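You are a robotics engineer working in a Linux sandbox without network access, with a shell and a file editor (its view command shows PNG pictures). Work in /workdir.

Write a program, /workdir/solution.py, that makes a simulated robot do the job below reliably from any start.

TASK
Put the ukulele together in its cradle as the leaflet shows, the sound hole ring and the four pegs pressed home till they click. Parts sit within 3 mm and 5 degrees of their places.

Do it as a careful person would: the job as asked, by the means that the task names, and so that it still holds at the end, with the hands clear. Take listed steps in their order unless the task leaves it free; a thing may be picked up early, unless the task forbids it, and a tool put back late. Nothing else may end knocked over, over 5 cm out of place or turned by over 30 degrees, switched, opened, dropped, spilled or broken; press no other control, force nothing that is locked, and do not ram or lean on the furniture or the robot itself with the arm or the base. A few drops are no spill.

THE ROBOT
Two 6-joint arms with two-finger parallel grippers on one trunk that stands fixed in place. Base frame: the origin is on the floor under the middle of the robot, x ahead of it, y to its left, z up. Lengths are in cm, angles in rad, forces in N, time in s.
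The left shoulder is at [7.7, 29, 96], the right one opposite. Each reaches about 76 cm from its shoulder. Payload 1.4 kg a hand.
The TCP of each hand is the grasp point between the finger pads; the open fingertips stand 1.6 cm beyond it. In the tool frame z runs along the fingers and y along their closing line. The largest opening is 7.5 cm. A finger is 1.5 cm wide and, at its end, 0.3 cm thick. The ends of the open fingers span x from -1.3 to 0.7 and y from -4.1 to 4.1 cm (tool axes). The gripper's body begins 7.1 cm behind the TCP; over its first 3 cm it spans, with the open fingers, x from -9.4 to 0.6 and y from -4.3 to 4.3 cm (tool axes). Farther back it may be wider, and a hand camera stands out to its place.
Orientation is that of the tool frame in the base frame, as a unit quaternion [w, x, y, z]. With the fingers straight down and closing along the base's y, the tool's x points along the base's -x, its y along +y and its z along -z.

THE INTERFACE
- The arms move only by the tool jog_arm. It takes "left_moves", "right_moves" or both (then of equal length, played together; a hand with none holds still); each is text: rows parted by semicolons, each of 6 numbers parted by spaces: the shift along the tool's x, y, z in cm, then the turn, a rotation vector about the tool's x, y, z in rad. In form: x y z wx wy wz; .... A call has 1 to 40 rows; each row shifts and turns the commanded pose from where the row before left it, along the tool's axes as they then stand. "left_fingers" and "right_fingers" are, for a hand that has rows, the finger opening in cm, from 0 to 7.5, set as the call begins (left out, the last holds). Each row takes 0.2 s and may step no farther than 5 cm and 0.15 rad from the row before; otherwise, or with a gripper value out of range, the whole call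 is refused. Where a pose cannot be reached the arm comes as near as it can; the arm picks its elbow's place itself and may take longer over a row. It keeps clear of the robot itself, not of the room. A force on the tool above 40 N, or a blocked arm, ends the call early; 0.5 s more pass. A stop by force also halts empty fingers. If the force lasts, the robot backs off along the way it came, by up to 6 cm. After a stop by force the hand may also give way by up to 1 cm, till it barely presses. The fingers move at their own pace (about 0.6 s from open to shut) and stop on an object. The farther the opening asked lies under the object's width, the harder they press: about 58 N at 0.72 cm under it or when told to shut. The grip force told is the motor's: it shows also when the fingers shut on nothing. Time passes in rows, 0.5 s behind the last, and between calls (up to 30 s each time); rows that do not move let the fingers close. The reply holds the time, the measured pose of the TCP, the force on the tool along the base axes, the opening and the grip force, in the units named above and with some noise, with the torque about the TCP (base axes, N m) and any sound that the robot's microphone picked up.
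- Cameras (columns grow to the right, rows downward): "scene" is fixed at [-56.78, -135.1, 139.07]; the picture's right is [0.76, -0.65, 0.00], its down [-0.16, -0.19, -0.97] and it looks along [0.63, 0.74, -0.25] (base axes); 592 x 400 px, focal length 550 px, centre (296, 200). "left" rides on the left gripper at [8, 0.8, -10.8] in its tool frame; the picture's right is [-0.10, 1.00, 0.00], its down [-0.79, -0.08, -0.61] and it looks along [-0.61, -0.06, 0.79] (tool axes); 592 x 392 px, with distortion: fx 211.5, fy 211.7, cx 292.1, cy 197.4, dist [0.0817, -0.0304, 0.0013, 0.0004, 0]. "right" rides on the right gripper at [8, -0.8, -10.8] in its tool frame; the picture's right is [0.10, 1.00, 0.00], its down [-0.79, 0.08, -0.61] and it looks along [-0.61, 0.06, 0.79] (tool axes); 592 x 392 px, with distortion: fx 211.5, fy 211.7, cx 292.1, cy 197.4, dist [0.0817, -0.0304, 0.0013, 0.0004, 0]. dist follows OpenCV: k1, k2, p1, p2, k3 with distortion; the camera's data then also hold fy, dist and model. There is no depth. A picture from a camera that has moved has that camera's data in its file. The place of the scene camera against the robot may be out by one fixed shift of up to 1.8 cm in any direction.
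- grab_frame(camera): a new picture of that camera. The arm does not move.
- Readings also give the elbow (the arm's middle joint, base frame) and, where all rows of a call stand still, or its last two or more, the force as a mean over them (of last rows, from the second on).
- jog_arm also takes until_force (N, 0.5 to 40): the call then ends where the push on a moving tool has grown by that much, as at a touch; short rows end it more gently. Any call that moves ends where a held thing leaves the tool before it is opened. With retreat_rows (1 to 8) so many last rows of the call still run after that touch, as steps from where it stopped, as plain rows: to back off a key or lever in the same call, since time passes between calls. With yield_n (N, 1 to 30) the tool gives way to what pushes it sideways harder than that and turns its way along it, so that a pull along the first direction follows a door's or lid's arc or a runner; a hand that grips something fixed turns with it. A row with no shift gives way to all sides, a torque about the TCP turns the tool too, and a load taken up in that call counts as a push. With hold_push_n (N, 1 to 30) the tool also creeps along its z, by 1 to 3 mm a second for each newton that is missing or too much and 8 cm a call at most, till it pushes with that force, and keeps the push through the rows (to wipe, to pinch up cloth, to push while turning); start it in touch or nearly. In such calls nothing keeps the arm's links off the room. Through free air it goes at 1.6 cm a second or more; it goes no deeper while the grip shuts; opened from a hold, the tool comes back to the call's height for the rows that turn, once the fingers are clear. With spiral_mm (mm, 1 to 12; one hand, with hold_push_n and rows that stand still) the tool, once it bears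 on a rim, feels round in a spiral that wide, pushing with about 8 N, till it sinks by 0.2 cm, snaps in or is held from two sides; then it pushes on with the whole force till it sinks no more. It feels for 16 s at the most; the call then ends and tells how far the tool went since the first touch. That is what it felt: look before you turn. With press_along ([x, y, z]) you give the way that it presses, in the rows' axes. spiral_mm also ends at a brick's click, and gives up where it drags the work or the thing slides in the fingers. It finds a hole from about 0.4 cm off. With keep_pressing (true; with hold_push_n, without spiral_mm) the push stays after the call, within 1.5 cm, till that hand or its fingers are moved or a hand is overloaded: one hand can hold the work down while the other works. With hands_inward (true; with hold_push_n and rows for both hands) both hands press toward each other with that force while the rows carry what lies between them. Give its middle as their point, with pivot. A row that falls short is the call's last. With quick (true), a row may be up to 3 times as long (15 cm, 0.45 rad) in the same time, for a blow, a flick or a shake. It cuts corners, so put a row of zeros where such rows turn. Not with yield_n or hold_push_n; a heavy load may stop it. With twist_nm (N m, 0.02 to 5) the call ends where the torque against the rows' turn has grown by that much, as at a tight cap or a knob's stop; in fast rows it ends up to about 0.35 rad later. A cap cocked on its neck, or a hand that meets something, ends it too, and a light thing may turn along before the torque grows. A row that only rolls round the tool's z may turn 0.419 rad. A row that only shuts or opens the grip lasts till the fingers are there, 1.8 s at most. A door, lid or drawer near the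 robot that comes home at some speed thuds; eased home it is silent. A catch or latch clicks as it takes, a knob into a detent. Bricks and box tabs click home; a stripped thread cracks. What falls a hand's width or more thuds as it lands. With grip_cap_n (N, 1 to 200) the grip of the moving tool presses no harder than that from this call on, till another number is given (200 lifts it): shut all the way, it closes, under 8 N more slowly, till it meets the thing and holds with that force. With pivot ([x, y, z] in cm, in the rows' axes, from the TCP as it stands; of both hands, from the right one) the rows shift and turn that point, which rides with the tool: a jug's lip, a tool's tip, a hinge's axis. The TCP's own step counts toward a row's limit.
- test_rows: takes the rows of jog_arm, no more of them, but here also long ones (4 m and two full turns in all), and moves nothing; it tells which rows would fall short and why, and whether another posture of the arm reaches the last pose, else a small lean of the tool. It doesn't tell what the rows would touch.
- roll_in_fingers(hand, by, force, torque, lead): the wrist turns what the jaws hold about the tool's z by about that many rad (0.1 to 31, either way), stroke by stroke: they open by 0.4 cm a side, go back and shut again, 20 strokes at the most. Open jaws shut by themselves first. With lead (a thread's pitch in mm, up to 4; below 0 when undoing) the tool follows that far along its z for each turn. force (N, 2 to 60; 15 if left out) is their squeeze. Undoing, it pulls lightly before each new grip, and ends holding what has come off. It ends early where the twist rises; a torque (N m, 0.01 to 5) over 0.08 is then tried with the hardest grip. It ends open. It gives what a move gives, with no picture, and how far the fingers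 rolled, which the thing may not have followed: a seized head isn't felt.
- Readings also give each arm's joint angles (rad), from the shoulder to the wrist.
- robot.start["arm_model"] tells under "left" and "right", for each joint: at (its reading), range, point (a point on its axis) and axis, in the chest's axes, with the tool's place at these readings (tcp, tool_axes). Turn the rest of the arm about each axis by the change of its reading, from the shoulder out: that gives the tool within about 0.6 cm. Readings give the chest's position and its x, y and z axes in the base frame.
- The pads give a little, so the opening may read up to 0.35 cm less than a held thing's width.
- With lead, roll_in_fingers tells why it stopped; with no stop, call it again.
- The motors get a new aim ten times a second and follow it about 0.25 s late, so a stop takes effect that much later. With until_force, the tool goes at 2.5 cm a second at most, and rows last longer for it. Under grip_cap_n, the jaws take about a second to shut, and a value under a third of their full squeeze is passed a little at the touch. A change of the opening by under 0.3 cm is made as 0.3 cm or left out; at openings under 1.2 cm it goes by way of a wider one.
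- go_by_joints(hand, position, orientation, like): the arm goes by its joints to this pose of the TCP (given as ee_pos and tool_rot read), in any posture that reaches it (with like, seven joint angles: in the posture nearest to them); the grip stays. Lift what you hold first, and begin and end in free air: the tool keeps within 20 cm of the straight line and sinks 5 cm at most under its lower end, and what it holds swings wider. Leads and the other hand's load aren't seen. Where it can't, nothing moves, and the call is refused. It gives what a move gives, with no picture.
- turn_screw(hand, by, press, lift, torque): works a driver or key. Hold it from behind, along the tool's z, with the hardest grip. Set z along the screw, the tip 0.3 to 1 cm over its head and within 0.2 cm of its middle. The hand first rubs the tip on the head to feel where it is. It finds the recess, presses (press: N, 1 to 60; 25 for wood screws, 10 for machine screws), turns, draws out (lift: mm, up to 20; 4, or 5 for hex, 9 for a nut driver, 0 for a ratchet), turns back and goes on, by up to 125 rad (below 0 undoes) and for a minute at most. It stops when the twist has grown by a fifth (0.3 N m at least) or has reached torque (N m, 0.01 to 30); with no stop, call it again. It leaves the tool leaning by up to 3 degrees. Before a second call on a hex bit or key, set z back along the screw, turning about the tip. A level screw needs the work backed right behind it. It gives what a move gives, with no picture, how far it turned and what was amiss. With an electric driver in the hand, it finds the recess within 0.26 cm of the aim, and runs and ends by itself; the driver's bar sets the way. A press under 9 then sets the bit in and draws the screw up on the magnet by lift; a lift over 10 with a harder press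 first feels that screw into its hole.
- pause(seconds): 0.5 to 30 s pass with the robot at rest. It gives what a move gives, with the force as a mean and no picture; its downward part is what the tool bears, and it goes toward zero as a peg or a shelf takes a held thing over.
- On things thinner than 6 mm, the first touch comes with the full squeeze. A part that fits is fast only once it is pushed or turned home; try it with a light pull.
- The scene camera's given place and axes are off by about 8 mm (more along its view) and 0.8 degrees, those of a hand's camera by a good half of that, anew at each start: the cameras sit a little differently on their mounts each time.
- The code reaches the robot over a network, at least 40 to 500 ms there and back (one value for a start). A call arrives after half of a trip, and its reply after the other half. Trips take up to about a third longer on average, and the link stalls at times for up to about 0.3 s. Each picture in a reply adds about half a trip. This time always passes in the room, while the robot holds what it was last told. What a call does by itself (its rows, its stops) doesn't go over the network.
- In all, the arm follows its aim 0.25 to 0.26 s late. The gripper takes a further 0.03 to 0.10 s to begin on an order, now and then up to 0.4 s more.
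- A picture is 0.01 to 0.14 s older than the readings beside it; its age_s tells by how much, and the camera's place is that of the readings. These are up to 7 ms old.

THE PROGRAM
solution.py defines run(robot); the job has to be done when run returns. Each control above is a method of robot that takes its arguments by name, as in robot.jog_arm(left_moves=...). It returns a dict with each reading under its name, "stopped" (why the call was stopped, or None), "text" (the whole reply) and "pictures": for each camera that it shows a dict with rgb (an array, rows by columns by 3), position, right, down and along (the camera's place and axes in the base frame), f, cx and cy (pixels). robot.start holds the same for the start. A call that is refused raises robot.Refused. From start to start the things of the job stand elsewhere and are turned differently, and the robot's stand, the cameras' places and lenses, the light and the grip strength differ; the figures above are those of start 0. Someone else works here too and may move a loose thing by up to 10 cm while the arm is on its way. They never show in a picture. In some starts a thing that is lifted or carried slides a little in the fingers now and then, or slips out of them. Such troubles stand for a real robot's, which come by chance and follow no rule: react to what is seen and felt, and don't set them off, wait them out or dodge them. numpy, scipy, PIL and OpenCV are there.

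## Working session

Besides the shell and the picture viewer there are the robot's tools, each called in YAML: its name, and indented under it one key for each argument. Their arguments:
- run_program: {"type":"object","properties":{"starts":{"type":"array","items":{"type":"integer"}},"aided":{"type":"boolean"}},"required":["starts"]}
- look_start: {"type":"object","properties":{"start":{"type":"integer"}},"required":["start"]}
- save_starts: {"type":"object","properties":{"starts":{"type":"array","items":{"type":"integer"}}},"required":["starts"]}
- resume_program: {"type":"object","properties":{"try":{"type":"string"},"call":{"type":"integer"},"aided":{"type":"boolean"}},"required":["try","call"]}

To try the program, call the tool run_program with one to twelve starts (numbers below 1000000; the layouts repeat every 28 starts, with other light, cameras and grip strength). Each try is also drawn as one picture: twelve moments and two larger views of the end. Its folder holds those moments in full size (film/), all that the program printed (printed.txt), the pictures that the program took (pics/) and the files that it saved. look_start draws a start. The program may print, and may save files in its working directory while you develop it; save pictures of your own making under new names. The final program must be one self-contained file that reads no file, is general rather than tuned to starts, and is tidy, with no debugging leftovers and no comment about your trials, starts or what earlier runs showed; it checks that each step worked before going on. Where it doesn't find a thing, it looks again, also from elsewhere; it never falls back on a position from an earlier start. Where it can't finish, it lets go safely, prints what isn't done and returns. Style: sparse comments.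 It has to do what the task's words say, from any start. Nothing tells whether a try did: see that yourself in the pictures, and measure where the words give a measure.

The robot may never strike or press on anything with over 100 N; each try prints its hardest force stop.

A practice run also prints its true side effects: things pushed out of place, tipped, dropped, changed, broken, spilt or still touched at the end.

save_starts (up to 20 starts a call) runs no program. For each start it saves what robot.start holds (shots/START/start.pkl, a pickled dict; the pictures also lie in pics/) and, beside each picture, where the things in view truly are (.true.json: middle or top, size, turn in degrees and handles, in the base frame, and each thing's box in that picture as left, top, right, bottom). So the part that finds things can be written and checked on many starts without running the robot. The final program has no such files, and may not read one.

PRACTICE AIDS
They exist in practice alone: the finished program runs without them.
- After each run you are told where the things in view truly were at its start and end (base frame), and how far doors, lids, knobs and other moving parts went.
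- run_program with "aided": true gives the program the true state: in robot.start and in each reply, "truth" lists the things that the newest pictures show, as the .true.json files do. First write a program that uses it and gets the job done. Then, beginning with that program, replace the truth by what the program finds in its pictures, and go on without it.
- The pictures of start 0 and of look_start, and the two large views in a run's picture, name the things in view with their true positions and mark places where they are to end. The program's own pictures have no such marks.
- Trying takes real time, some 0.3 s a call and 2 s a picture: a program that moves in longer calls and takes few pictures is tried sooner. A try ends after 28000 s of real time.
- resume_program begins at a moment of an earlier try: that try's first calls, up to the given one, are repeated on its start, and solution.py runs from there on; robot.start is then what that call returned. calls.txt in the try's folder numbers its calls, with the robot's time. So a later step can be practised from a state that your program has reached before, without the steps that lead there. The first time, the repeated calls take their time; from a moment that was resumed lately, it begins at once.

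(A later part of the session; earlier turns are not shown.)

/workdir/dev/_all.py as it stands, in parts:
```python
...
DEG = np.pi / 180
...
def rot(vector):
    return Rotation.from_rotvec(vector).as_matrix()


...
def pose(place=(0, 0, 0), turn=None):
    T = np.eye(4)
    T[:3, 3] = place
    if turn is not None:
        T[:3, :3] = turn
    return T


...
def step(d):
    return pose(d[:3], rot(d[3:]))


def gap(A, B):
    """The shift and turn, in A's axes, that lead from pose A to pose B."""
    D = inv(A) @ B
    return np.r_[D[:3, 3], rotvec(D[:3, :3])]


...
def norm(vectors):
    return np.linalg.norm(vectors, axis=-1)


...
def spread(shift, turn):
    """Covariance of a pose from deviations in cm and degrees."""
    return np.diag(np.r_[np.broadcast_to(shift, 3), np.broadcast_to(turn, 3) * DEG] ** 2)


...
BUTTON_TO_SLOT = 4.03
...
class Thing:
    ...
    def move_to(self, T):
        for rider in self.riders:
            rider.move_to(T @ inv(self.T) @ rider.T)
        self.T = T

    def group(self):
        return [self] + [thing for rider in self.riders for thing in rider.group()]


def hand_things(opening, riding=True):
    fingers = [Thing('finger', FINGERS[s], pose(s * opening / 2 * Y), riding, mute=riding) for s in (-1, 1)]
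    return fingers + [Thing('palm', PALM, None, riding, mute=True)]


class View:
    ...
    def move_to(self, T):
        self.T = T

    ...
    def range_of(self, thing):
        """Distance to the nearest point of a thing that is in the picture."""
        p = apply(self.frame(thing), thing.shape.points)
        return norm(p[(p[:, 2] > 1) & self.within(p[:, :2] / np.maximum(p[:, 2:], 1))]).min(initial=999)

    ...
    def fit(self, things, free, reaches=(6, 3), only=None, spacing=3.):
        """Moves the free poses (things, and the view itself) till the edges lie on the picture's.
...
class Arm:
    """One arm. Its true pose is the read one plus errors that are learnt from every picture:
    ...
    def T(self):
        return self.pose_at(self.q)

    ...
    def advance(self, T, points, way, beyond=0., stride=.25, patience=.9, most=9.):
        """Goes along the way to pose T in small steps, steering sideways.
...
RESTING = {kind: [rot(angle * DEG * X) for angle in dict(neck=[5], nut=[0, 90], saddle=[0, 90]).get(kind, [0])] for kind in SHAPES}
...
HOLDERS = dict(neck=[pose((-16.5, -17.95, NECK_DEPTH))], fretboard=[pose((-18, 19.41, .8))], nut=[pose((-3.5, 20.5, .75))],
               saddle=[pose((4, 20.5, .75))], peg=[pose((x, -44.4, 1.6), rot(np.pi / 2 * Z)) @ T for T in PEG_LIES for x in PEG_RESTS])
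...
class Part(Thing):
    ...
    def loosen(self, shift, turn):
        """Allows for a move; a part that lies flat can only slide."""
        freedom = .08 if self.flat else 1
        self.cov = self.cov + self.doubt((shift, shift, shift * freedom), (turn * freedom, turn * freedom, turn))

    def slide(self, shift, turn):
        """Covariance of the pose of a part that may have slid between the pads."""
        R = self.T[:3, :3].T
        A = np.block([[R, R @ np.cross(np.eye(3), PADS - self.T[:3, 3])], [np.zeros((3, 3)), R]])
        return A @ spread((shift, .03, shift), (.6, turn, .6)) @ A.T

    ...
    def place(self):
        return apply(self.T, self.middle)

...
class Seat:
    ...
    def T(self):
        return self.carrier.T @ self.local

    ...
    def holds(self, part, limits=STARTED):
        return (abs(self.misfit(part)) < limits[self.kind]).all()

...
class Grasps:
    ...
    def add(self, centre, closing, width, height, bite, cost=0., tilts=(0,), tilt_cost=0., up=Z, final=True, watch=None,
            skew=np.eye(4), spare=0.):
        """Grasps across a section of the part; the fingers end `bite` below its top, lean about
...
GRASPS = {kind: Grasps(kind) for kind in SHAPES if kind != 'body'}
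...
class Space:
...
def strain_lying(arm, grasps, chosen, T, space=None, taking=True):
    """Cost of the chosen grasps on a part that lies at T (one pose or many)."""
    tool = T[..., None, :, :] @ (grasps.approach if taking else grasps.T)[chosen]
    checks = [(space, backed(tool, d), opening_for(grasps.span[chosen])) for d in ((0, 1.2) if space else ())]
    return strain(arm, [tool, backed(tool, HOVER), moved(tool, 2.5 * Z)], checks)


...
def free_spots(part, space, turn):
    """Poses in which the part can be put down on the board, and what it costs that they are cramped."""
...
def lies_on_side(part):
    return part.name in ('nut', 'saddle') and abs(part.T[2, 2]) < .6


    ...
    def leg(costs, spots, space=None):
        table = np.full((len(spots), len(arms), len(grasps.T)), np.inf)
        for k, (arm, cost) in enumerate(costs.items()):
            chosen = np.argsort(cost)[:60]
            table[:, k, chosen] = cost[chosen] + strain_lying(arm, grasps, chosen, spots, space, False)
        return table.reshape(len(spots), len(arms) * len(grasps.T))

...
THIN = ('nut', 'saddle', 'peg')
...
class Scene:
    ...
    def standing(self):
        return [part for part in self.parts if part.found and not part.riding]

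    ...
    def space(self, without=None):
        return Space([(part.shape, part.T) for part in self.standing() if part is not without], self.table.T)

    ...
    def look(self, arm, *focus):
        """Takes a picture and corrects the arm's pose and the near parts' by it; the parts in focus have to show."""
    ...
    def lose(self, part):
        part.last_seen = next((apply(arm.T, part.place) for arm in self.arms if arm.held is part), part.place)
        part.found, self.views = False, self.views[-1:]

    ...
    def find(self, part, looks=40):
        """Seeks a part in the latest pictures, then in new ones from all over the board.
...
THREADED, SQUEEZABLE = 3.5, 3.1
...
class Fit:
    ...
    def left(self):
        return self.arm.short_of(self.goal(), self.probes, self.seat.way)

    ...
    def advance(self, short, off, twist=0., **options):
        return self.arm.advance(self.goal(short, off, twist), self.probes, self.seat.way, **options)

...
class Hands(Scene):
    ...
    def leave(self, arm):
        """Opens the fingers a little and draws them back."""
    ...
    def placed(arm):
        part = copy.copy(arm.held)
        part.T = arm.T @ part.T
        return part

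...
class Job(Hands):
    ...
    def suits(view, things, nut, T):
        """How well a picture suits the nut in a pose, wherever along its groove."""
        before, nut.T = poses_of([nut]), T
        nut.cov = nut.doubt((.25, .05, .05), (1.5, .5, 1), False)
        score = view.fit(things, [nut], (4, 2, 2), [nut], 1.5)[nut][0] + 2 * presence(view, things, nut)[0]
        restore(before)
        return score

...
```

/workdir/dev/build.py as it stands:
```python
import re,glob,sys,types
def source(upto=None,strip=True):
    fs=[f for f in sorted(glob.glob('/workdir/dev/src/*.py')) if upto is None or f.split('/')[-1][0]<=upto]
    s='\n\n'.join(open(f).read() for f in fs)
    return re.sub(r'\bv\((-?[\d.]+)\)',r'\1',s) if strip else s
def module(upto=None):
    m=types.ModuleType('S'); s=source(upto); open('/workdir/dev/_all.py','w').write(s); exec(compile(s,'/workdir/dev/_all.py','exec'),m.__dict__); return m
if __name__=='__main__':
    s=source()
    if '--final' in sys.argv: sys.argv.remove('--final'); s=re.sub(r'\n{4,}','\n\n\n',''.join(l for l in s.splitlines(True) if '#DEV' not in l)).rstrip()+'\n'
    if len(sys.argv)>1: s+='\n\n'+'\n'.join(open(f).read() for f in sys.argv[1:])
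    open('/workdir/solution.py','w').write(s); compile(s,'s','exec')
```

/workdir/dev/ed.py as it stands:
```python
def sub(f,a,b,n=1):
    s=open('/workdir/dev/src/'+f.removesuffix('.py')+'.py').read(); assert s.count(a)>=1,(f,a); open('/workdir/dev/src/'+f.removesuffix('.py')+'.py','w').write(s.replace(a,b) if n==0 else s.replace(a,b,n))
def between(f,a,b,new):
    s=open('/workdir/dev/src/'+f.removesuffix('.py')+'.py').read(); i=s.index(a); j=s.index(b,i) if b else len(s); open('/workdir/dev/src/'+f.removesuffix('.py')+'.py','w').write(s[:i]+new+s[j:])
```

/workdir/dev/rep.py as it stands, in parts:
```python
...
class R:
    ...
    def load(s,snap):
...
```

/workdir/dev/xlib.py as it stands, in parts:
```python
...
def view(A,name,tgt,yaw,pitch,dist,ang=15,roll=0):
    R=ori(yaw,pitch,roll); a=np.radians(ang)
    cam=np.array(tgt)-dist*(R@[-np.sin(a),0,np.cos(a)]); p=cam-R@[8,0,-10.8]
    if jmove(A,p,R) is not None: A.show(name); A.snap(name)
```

```bash
cd /workdir/dev; cat > /tmp/e.py <<'EOF'
from ed import sub
sub('g_space',"return part.name in ('nut', 'saddle') and abs(part.T[2, 2]) < .6","return part.name in THIN and abs(part.T[2, 2]) < .6")
sub('h_scene',"THIN = ('nut', 'saddle', 'peg')\n","")
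sub('f_parts',"PADS = np.array([0, 0, 1.2])\n","PADS = np.array([0, 0, 1.2])\nTHIN = ('nut', 'saddle', 'peg')\n")
sub('g_space','''def plan(arms,''','''def laid(part):
    """How a part is turned when it is put down. A peg held on edge is leant, so that it topples when let go."""
    angle = np.sign(part.T[2, 1]) * (60 if part.name == 'peg' else 90) * DEG
    return rot(angle * X) if lies_on_side(part) else RESTING[part.name][0]


def plan(arms,''')
sub('g_space','''    if lies_on_side(part):
        raising = (grasps.up @ part.T[2, :3] > .6) & (grasps.T[:, 2, 2] < -.75) & (grasps.width > 3) & (grasps.span == grasps.width)
        ways.append((rot(np.sign(part.T[2, 1]) * np.pi / 2 * X), dict.fromkeys(arms, np.where(raising, 8, np.inf))))
    for turn, onward in ways:
        spots, extra = free_spots(part, space, turn)
        extra = extra + 2.5 + .004 * norm(part.place - spots[:, :3, :3] @ part.middle - spots[:, :3, 3])
        first = np.argsort(extra + leg(take, spots).min(1) + leg(onward, spots).min(1).clip(0, 20))[:80]
        put, total = leg(take, spots[first], space), extra[first] + leg(onward, spots[first], space).min(1).clip(0, 20)
''','''    if lies_on_side(part) and part.name == 'peg':
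        ways = [(laid(part), fit)]
    elif lies_on_side(part):
        raising = (grasps.up @ part.T[2, :3] > .6) & (grasps.T[:, 2, 2] < -.75) & (grasps.width > 3) & (grasps.span == grasps.width)
        ways.append((laid(part), dict.fromkeys(arms, np.where(raising, 8, np.inf))))
    for turn, onward in ways:
        spots, extra = free_spots(part, space, turn)
        lying = spots @ pose(turn=turn.T) if part.name == 'peg' else spots
        extra = extra + 2.5 + .004 * norm(part.place - spots[:, :3, :3] @ part.middle - spots[:, :3, 3])
        first = np.argsort(extra + leg(take, spots).min(1) + leg(onward, lying).min(1).clip(0, 20))[:80]
        put, total = leg(take, spots[first], space), extra[first] + leg(onward, lying[first], space).min(1).clip(0, 20)
''')
sub('i_hands',"""        placed = self.placed(arm)
        spots, cost = free_spots(part, space, rot(np.sign(placed.T[2, 1]) * np.pi / 2 * X) if lies_on_side(placed) else RESTING[part.name][0])
""","""        spots, cost = free_spots(part, space, laid(self.placed(arm)))
""")
sub('i_hands',"""        self.leave(arm)
        if part.name != 'peg':
""","""        self.leave(arm)
        if part.name == 'peg' and lies_on_side(part):
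            self.lose(part)
            self.find(part)
            return
        if part.name != 'peg':
""")
sub('h_scene',"""        best = share, part.T, part.cov
        for k in range(8):
            part.move_to(T)
            part.cov = cov
            if part.riding:
                part.cov = cov + part.slide(.4, 16)
            else:
                part.loosen(.4, 6 if part.name not in ('neck', 'fretboard') else 2)
            if k:
                part.move_to(T @ step(self.random.multivariate_normal(np.zeros(6), part.cov)))
            share""","""        best = share, part.T, part.cov
        part.move_to(T)
        part.cov = cov + part.slide(.4, 16) if part.riding else cov
        if not part.riding:
            part.loosen(.4, 6 if part.name not in ('neck', 'fretboard') else 2)
        starts = [(T @ step(d), part.cov) for d in (np.zeros(6), *self.random.multivariate_normal(np.zeros(6), part.cov, 7))]
        starts += [(H, spread(.1, 4)) for H in HOLDERS['peg'] if part.name == 'peg' and not part.riding and norm(gap(H, T)[:3]) < 1]
        for start, part.cov in starts:
            part.move_to(start)
            share""")
sub('j_job',"""                things = self.fixtures + self.standing() + hand_things(view.opening)
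                share, count = view.fit(things, [part], (6, 3, 2), part.group(), 2)[part]
""","""                things = self.fixtures + self.standing() + hand_things(view.opening)
                if part.name == 'nut' and along is None:
                    shifts = (0, .7, -.7, 1.4, -1.4)
                    part.T = seat.T @ pose(max(shifts, key=lambda x: self.suits(view, things, part, seat.T @ pose(x * X)) - .1 * abs(x)) * X)
                share, count = view.fit(things, [part], (6, 3, 2), part.group(), 2)[part]
""")
sub('j_job',"seen = seen and share > .5 and there > .4","seen = seen and (share > .4 and there > .68 if part.name == 'nut' else share > .5 and there > .4)")
sub('i_hands',"arm.advance(T, tips, way, .25, .15, patience=.4)\n","arm.advance(T, tips, way, .25 if span() < BUTTON_TO_SLOT + 2.5 else -.05, .15, patience=.4)\n")
sub('i_hands',"THREADED, SQUEEZABLE = 3.5, 3.1","THREADED, SQUEEZABLE = 3.5, 3.15")
sub('i_hands',"if fit.left() < SQUEEZABLE - (.7 if started else .05):","if fit.left() < SQUEEZABLE - (.7 if started else .03):")
sub('i_hands',"if span() > BUTTON_TO_SLOT + SQUEEZABLE + .1:","if span() > BUTTON_TO_SLOT + SQUEEZABLE + .05:")
EOF
PYTHONPATH=. python /tmp/e.py && python build.py run_a.py && python -c "
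import build; m=build.module(); print('ok')"; cat cfg.txt
```

```text
ok
{'all':dict(also=('neck',),troubles=7)}
```

```bash
cd /workdir/dev; cat rep.py; grep -n "CHECKPOINT\|^ROUTE peg" /workdir/runs/041_start18/log.txt | cut -c1-150; awk '/^CHECKPOINT 9/{f=1} f&&/snap/{print; c++} c>6{exit}' /workdir/runs/041_start18/log.txt
```

```text
"""offline replay of one picture of a run"""
import pickle,glob,json,os,sys,numpy as np,cv2,build,viz
from PIL import Image
S=build.module()
class R:
    def __init__(s,run):
        s.d='/workdir/runs/'+run; s.D=pickle.load(open(s.d+'/dumps.pkl','rb'))
        s.pics=sorted([f for f in glob.glob(s.d+'/pics/*.png') if not os.path.basename(f).startswith('000')],key=lambda f:int(os.path.basename(f).split('_')[0]))
    def index(s,snap): return max(i for i,d in enumerate(s.D) if d['snap']==snap)
    def load(s,snap):
        i=s.index(snap); d=s.D[i]; f=s.pics[i]; p=json.load(open(f[:-4]+'.json')); p=dict(p.get('camera',p)) if isinstance(p.get('camera'),dict) else p
        p['rgb']=np.array(Image.open(f).convert('RGB'))
        if 'cx' not in p: print(p.keys())
        v=S.View(p,d['T'],d['mount']); v.cov=d['cov']; v.opening=d['opening']
        job=S.Job.__new__(S.Job); S.Arm.__init__=lambda a,r,n:vars(a).update(name=n,held=None,opening=d['opening'],mismatches=0); S.Job.__init__(job,None)
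        job.table.T=d['table']; arm=job.arms[d['arm']=='right']
        for q,(T,cov,found,riding,flat,seat) in zip(job.parts+[job.body],d['parts']):
            q.T,q.cov,q.found,q.riding,q.flat=T,cov,found,riding,flat
            if seat is not None:
                q.seat=job.seats[seat]; q.seat.part=q
                if seat: q.seat.carrier.riders.append(q)
            if riding and norm3(q)<15 and (arm.held is None): arm.held=q
        job.picture=lambda a:v; arm.learn=lambda *a:None; S.Arm.T=property(lambda a:v.T)
        S.snap=lambda *a:None
        return job,arm,v,d
def norm3(q): return np.linalg.norm(q.T[:3,3])
40:CHECKPOINT 1 done 0 call 15 pics 6 t 79
132:CHECKPOINT 2 done 0 call 127 pics 15 t 253
140:CHECKPOINT 3 done 0 call 130 pics 16 t 261
494:CHECKPOINT 4 done 1 call 505 pics 40 t 733
1194:CHECKPOINT 5 done 2 call 1191 pics 70 t 2020
1411:CHECKPOINT 6 done 3 call 1405 pics 88 t 2384
1479:CHECKPOINT 7 done 4 call 1484 pics 95 t 2476
1536:CHECKPOINT 8 done 5 call 1538 pics 102 t 2550
1750:CHECKPOINT 9 done 6 call 1746 pics 118 t 2842
1751:ROUTE peg 0.22 right lean/tilt [-15.00   0.00] [-6.61  0.00  1.30] [ -7.09 -47.51   1.70] True
1769:ROUTE peg 0.11 right lean/tilt [-15.00   0.00] [-6.61  0.00  1.30] [ -3.15 -48.82   1.69] True
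1785:ROUTE peg 0.15 right lean/tilt [0.00 0.00] [-6.43  0.00  1.20] [  1.48 -48.05   1.63] True
1931:CHECKPOINT 10 done 7 call 1941 pics 138 t 3097
1932:ROUTE peg 0.00 right lean/tilt [0.00 0.00] [-6.43  0.00  1.20] [  5.67 -47.98   1.64] True
2027:CHECKPOINT 11 done 8 call 2043 pics 149 t 3233
2045:ROUTE peg 0.95 right lean/tilt [-30.00   0.00] [-5.80  0.00  1.30] [ -7.01 -47.67   1.23] True
  snap 125
  snap 126
  snap 127
  snap 128
  snap 129
  snap 130
  snap 131
```

```bash
cd /workdir/dev; cat > /tmp/t.py <<'EOF'
import rep,pickle,numpy as np,time
S=rep.S
S.log=lambda *a:print(*[np.round(x,2) if isinstance(x,(float,np.ndarray,np.floating)) else x for x in a])
r=rep.R('041_start18')
for sn in (125,126,127,128):
    job,arm,v,d=r.load(sn)
    pegs=[p for p in job.parts if p.name=='peg']
    p=min(pegs,key=lambda p:v.range_of(p)+ (0 if p.found else 99))
    p=pegs[np.argmin([abs(q.place[0]-(-6.7 if sn<127 else -2.5)) for q in pegs])]
    p.found=True
    try: job.look(arm,p)
    except S.Trouble as t: print(t)
    print(sn,[(q.found,np.round(q.T[2,:3],2).tolist(),np.round(q.place,1).tolist()) for q in pegs])
EOF
PYTHONPATH=. python /tmp/t.py
cat > /tmp/t2.py <<'EOF'
import build,pickle,numpy as np,time
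S=build.module()
d=pickle.load(open('/workdir/runs/041_start18/ck9.pkl','rb'))
S.Arm.__init__=lambda s,r,n:vars(s).update(d['arms'][n=='right'],robot=r,held=None)
job=S.Job(None); job.table.T=d['table']
for p,v in zip(job.parts+[job.body],d['parts']):
    vars(p).update(v,seat=None if v['seat'] is None else job.seats[v['seat']],riders=[job.parts[r] for r in v['riders']])
pegs=sorted([p for p in job.parts if p.name=='peg'],key=lambda p:p.place[0])
for k in range(4):
  for side in (1,2):
    p=pegs[k]; T0=p.T; p.T=S.HOLDERS['peg'][4*side+k]
    t=time.time(); r=S.plan(job.arms,p,job.seats[6],job.space(p))
    print(k,side,round(r.cost,2),r.arm and r.arm.name,r.target is not None and (isinstance(r.target,tuple) or (np.round(r.target[:3,3],1),np.round(r.target[2,:3],2))),round(time.time()-t,1))
    p.T=T0
EOF
PYTHONPATH=. python /tmp/t2.py
```

```text
Traceback (most recent call last):
  File "/tmp/t.py", line 1, in <module>
    import rep,pickle,numpy as np,time
  File "/workdir/dev/rep.py", line 2, in <module>
    import pickle,glob,json,os,sys,numpy as np,cv2,build,viz
ModuleNotFoundError: No module named 'cv2'
Traceback (most recent call last):
  File "/tmp/t2.py", line 2, in <module>
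    S=build.module()
  File "/workdir/dev/build.py", line 7, in module
    m=types.ModuleType('S'); s=source(upto); open('/workdir/dev/_all.py','w').write(s); exec(compile(s,'/workdir/dev/_all.py','exec'),m.__dict__); return m
                                                                                        ~~~~^^^^^^^^^^^^^^^^^^^^^^^^^^^^^^^^^^^^^^^^^^^^^^^^^^^^^
  File "/workdir/dev/_all.py", line 10, in <module>
    import cv2
ModuleNotFoundError: No module named 'cv2'
```

```bash
cd /workdir/dev; export PYTHONPATH=.:$PYTHONPATH; python /tmp/t.py; python /tmp/t2.py
```

```text
look right 0.75 [-0.03 -0.2  -0.04  0.15 -0.4   0.08] neck 0.42 32 peg 0.44 52 peg 0.95 58 peg 0.90 59 peg 0.52 54
  refit peg 0.77 0.94 0.95
  refit peg 0.77 0.88 1.0
125 [(True, [0.1, -0.91, 0.4], [-3.0, -48.0, 1.4]), (True, [-0.0, -0.0, 1.0], [1.5, -48.0, 1.6]), (True, [-0.01, -0.0, 1.0], [5.7, -48.0, 1.6]), (True, [0.08, -0.9, 0.43], [-7.2, -48.0, 1.5])]
look right 0.74 [ 0.01 -0.07  0.01  0.   -0.17 -0.03] neck 0.19 5 peg 0.49 53 peg 0.91 57 peg 0.87 64 peg 0.59 58
  refit peg 0.79 0.91 0.92
  refit peg 0.75 0.88 1.0
126 [(True, [0.11, -0.9, 0.41], [-3.0, -48.0, 1.4]), (True, [-0.0, -0.0, 1.0], [1.5, -48.0, 1.6]), (True, [-0.0, -0.0, 1.0], [5.7, -48.0, 1.6]), (True, [0.09, -0.89, 0.45], [-7.2, -48.0, 1.5])]
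look right 0.68 [-0.    0.02  0.   -0.08 -0.16 -0.08] neck 0.57 77 peg 0.57 51 peg 0.89 43 peg 0.88 52
  refit peg 0.74 0.83 1.0
127 [(True, [0.1, -0.9, 0.42], [-3.0, -48.0, 1.4]), (True, [-0.0, -0.0, 1.0], [1.5, -48.0, 1.6]), (True, [-0.0, -0.0, 1.0], [5.7, -48.0, 1.6]), (False, [0.0, 0.04, 1.0], [-7.1, -48.7, 1.6])]
look right 0.73 [-0.03  0.04 -0.03 -0.    0.04  0.17] neck 0.71 28 peg 0.54 57 peg 0.86 47 peg 0.90 57
  refit peg 0.79 0.83 1.0
128 [(True, [0.1, -0.89, 0.45], [-3.0, -48.0, 1.4]), (True, [-0.0, -0.0, 1.0], [1.5, -48.1, 1.6]), (True, [-0.0, -0.0, 1.0], [5.7, -48.0, 1.6]), (False, [0.0, 0.04, 1.0], [-7.1, -48.7, 1.6])]
0 1 3.78 right (array([ -7.4, -40. ,   1. ]), array([ 0.  , -0.87,  0.5 ])) 0.5
0 2 inf None False 0.5
1 1 3.64 right (array([ -7.4, -40. ,   1. ]), array([ 0.  , -0.87,  0.5 ])) 0.5
1 2 3.79 right (array([ -9. , -33.4,   1. ]), array([0.  , 0.87, 0.5 ])) 0.5
2 1 3.65 right (array([ -7.4, -40. ,   1. ]), array([ 0.  , -0.87,  0.5 ])) 0.5
2 2 3.66 right (array([ -9. , -33.4,   1. ]), array([0.  , 0.87, 0.5 ])) 0.5
3 1 4.15 right (array([ -7.4, -40. ,   1. ]), array([ 0.  , -0.87,  0.5 ])) 0.5
3 2 3.67 right (array([ -9. , -33.4,   1. ]), array([0.  , 0.87, 0.5 ])) 0.5
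```

```bash
cd /workdir/dev; export PYTHONPATH=.:$PYTHONPATH; cat > /tmp/e.py <<'EOF'
from ed import sub
sub('f_parts',"""        for up in (Y, -Y):
            self.add((-6.3, 0, 0), Z, .63, 1.9, .55, 1., (0, 12), up=up, final=False)
""","""        for up, tilt in itertools.product((Y, -Y), (0, 15, -15, 30, -30)):
            self.add((-6.3, 0, 0), Z, .63, 1.9, .65, 1. + .03 * abs(tilt), up=up, final=False,
                     skew=pose(turn=rot(tilt * DEG * X)), spare=.025 * abs(tilt))
""")
EOF
python /tmp/e.py; python /tmp/t2.py; python build.py run_a.py
```

```text
0 1 4.21 right (array([ -7.4, -40. ,   1. ]), array([ 0.  , -0.87,  0.5 ])) 0.5
0 2 inf None False 0.4
1 1 4.07 right (array([ -7.4, -40. ,   1. ]), array([ 0.  , -0.87,  0.5 ])) 0.5
1 2 4.26 right (array([ -9. , -33.4,   1. ]), array([0.  , 0.87, 0.5 ])) 0.5
2 1 4.08 right (array([ -7.4, -40. ,   1. ]), array([ 0.  , -0.87,  0.5 ])) 0.5
2 2 4.27 right (array([ -9. , -33.4,   1. ]), array([0.  , 0.87, 0.5 ])) 0.5
3 1 4.17 right (array([ -9.4, -40. ,   1. ]), array([ 0.  , -0.87,  0.5 ])) 0.5
3 2 4.17 right (array([-12.8, -18.8,   1. ]), array([0.  , 0.87, 0.5 ])) 0.5
```

```bash
cd /workdir/dev; export PYTHONPATH=.:$PYTHONPATH; cat >> /tmp/t2.py <<'EOF'
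p=pegs[0]; p.T=S.HOLDERS['peg'][8]; g=S.GRASPS['peg']; up=np.flatnonzero(g.up@p.T[2,:3]>.6); sp=job.space(p)
arm=job.arms[1]
c=S.strain_lying(arm,g,up,p.T); c2=S.strain_lying(arm,g,up,p.T,sp)
print(np.isfinite(c).sum(),np.isfinite(c2).sum(),c2.min())
print([ (q.name,np.round(q.place,1)) for q in job.parts])
k=up[c2.argmin()]; print(np.round(p.T@g.approach[k],2))
spots,extra=S.free_spots(p,sp,S.laid(p)); print(len(spots))
EOF
python /tmp/t2.py | tail -8
```

```text
3 2 4.17 right (array([-12.8, -18.8,   1. ]), array([0.  , 0.87, 0.5 ])) 0.4
116 0 inf
[('neck', array([  0.3, -26.3,   3.8])), ('fretboard', array([  0.2, -19.5,   5.9])), ('ring', array([-0. , -3.5,  5.4])), ('bridge', array([-0.1,  5.1,  6.1])), ('peg', array([ -3.4, -47.9,   1.7])), ('peg', array([  1.5, -48. ,   1.6])), ('peg', array([  5.8, -48. ,   1.6])), ('peg', array([ -6.4, -48. ,   1.3])), ('nut', array([  0.3, -30.2,   5.8])), ('saddle', array([-0.1,  4.6,  6.5]))]
[[  0.18   0.95   0.27  -6.56]
 [  0.61   0.1   -0.78 -50.07]
 [ -0.77   0.31  -0.56   2.63]
 [  0.     0.     0.     1.  ]]
961
```

```bash
cd /workdir/dev; export PYTHONPATH=.:$PYTHONPATH; cat > /tmp/e.py <<'EOF'
from ed import sub
sub('f_parts',"self.last_seen, self.not_at, self.tried = None, [], []","self.last_seen, self.not_at, self.tried, self.put_off = None, [], [], 0")
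sub('j_job',"""            part.loosen(.5, 5)
            self.look_at""","""            part.put_off += 1
            part.loosen(.5, 5)
            self.look_at""")
sub('j_job',"(not part.found, not seat.holds(part), part.place[0])","(not (part.found and seat.holds(part)), part.put_off, not part.found, part.place[0])")
EOF
python /tmp/e.py; python build.py run_a.py; cp -r src src_042
```

```text
(no output)
```

run_program:
  starts: [6,20]
  aided: true

```text
start 6: the program ran to its end; ended at 1653 s after 1144 calls; force stops 0; side effects: none; picture: runs/042_start6/film.png
truly, at the start (base frame, cm): ukulele neck middle [41.5, -24.2, 77.2], turned -90.0 degrees; ukulele fretboard middle [40.0, 20.0, 76.0], turned -90.0 degrees; ebony string nut middle [54.5, 28.5, 76.2], turned -90.0 degrees; ukulele bridge middle [51.8, -19.5, 75.4], turned 150.0 degrees; sound hole ring middle [43.3, 4.6, 75.4], turned 98.0 degrees; friction peg middle [51.3, -40.0, 76.5], turned 0.0 degrees; friction peg middle [55.5, -40.0, 76.5], turned 0.0 degrees; friction peg middle [59.7, -40.0, 76.5], turned 0.0 degrees; friction peg middle [63.9, -40.0, 76.5], turned 0.0 degrees; blue patch plug middle [60.5, 42.4, 74.7], turned -90.0 degrees; red patch plug middle [60.5, 46.6, 74.7], turned -90.0 degrees; blue patch plug middle [60.5, 38.2, 74.7], turned -90.0 degrees; red patch plug middle [60.5, 50.8, 74.7], turned -90.0 degrees; yellow patch plug middle [60.5, -50.2, 74.7], turned -90.0 degrees; yellow patch plug middle [60.5, -54.4, 74.7], turned -90.0 degrees
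truly, at the end (base frame, cm): ukulele neck middle [48.3, -19.5, 78.7], turned -97.0 degrees; ukulele fretboard middle [49.2, -12.6, 80.8], turned -98.0 degrees; ukulele bridge middle [51.9, 11.6, 81.0], turned -96.0 degrees; bridge saddle middle [51.9, 11.1, 81.4], turned -96.0 degrees; sound hole ring middle [51.0, 3.0, 80.3], turned 33.0 degrees; friction peg middle [45.8, -26.1, 79.6], turned -97.0 degrees; friction peg middle [37.3, -28.5, 75.5], turned -35.0 degrees; friction peg middle [48.3, -41.2, 76.5], turned -5.0 degrees; friction peg middle [52.4, -41.6, 76.5], turned -5.0 degrees; ukulele work board middle [43.5, -6.6, 76.9], turned -96.0 degrees; yellow patch plug middle [60.5, -54.4, 74.7], turned -90.0 degrees; green patch plug middle [60.5, -58.6, 74.7], turned -90.0 degrees; green patch plug middle [60.5, -62.8, 74.7], turned -90.0 degrees; yellow pedal lead middle [71.4, -52.3, 74.3]; ukulele body middle [51.4, 6.5, 78.0], turned -96.0 degrees

start 20: the program ran to its end; ended at 2206 s after 1847 calls; force stops 0; side effects: none; picture: runs/042_start20/film.png
truly, at the start (base frame, cm): ukulele neck middle [41.5, -19.2, 77.2], turned -90.0 degrees; ukulele fretboard middle [40.0, 25.0, 76.0], turned -90.0 degrees; ebony string nut middle [54.5, 33.5, 76.2], turned -90.0 degrees; ukulele bridge middle [52.1, -10.6, 75.4], turned -17.0 degrees; sound hole ring middle [47.0, 38.8, 75.4], turned 18.0 degrees; friction peg middle [51.3, -35.0, 76.5], turned 0.0 degrees; friction peg middle [55.5, -35.0, 76.5], turned 0.0 degrees; friction peg middle [59.7, -35.0, 76.5], turned 0.0 degrees; friction peg middle [63.9, -35.0, 76.5], turned 0.0 degrees; ukulele body middle [58.0, 13.0, 78.0], turned -90.0 degrees; ukulele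 work board middle [51.5, -1.0, 76.9], turned -90.0 degrees
truly, at the end (base frame, cm): ukulele neck middle [48.9, -14.1, 78.7], turned -94.0 degrees; ukulele fretboard middle [49.5, -7.2, 80.8], turned -95.0 degrees; ebony string nut middle [48.6, -17.9, 80.7], turned -94.0 degrees; ukulele bridge middle [51.4, 17.1, 81.0], turned -95.0 degrees; bridge saddle middle [51.4, 16.6, 81.4], turned 85.0 degrees; sound hole ring middle [50.7, 8.5, 80.3], turned 74.0 degrees; friction peg middle [43.1, -21.2, 75.5], turned -75.0 degrees; friction peg middle [43.4, -18.5, 75.5], turned 94.0 degrees; friction peg middle [47.7, -35.9, 76.5], turned -4.0 degrees; friction peg middle [51.7, -36.4, 76.5], turned -9.0 degrees; ukulele work board middle [43.2, -1.3, 76.9], turned -96.0 degrees; ukulele body middle [51.0, 11.9, 78.0], turned -95.0 degrees; yellow patch plug middle [60.5, -45.2, 74.7], turned -90.0 degrees; yellow patch plug middle [60.5, -49.4, 74.7], turned -90.0 degrees; green patch plug middle [60.5, -53.6, 74.7], turned -90.0 degrees
Checking the work so far, since the peg cannot be pressed home
```

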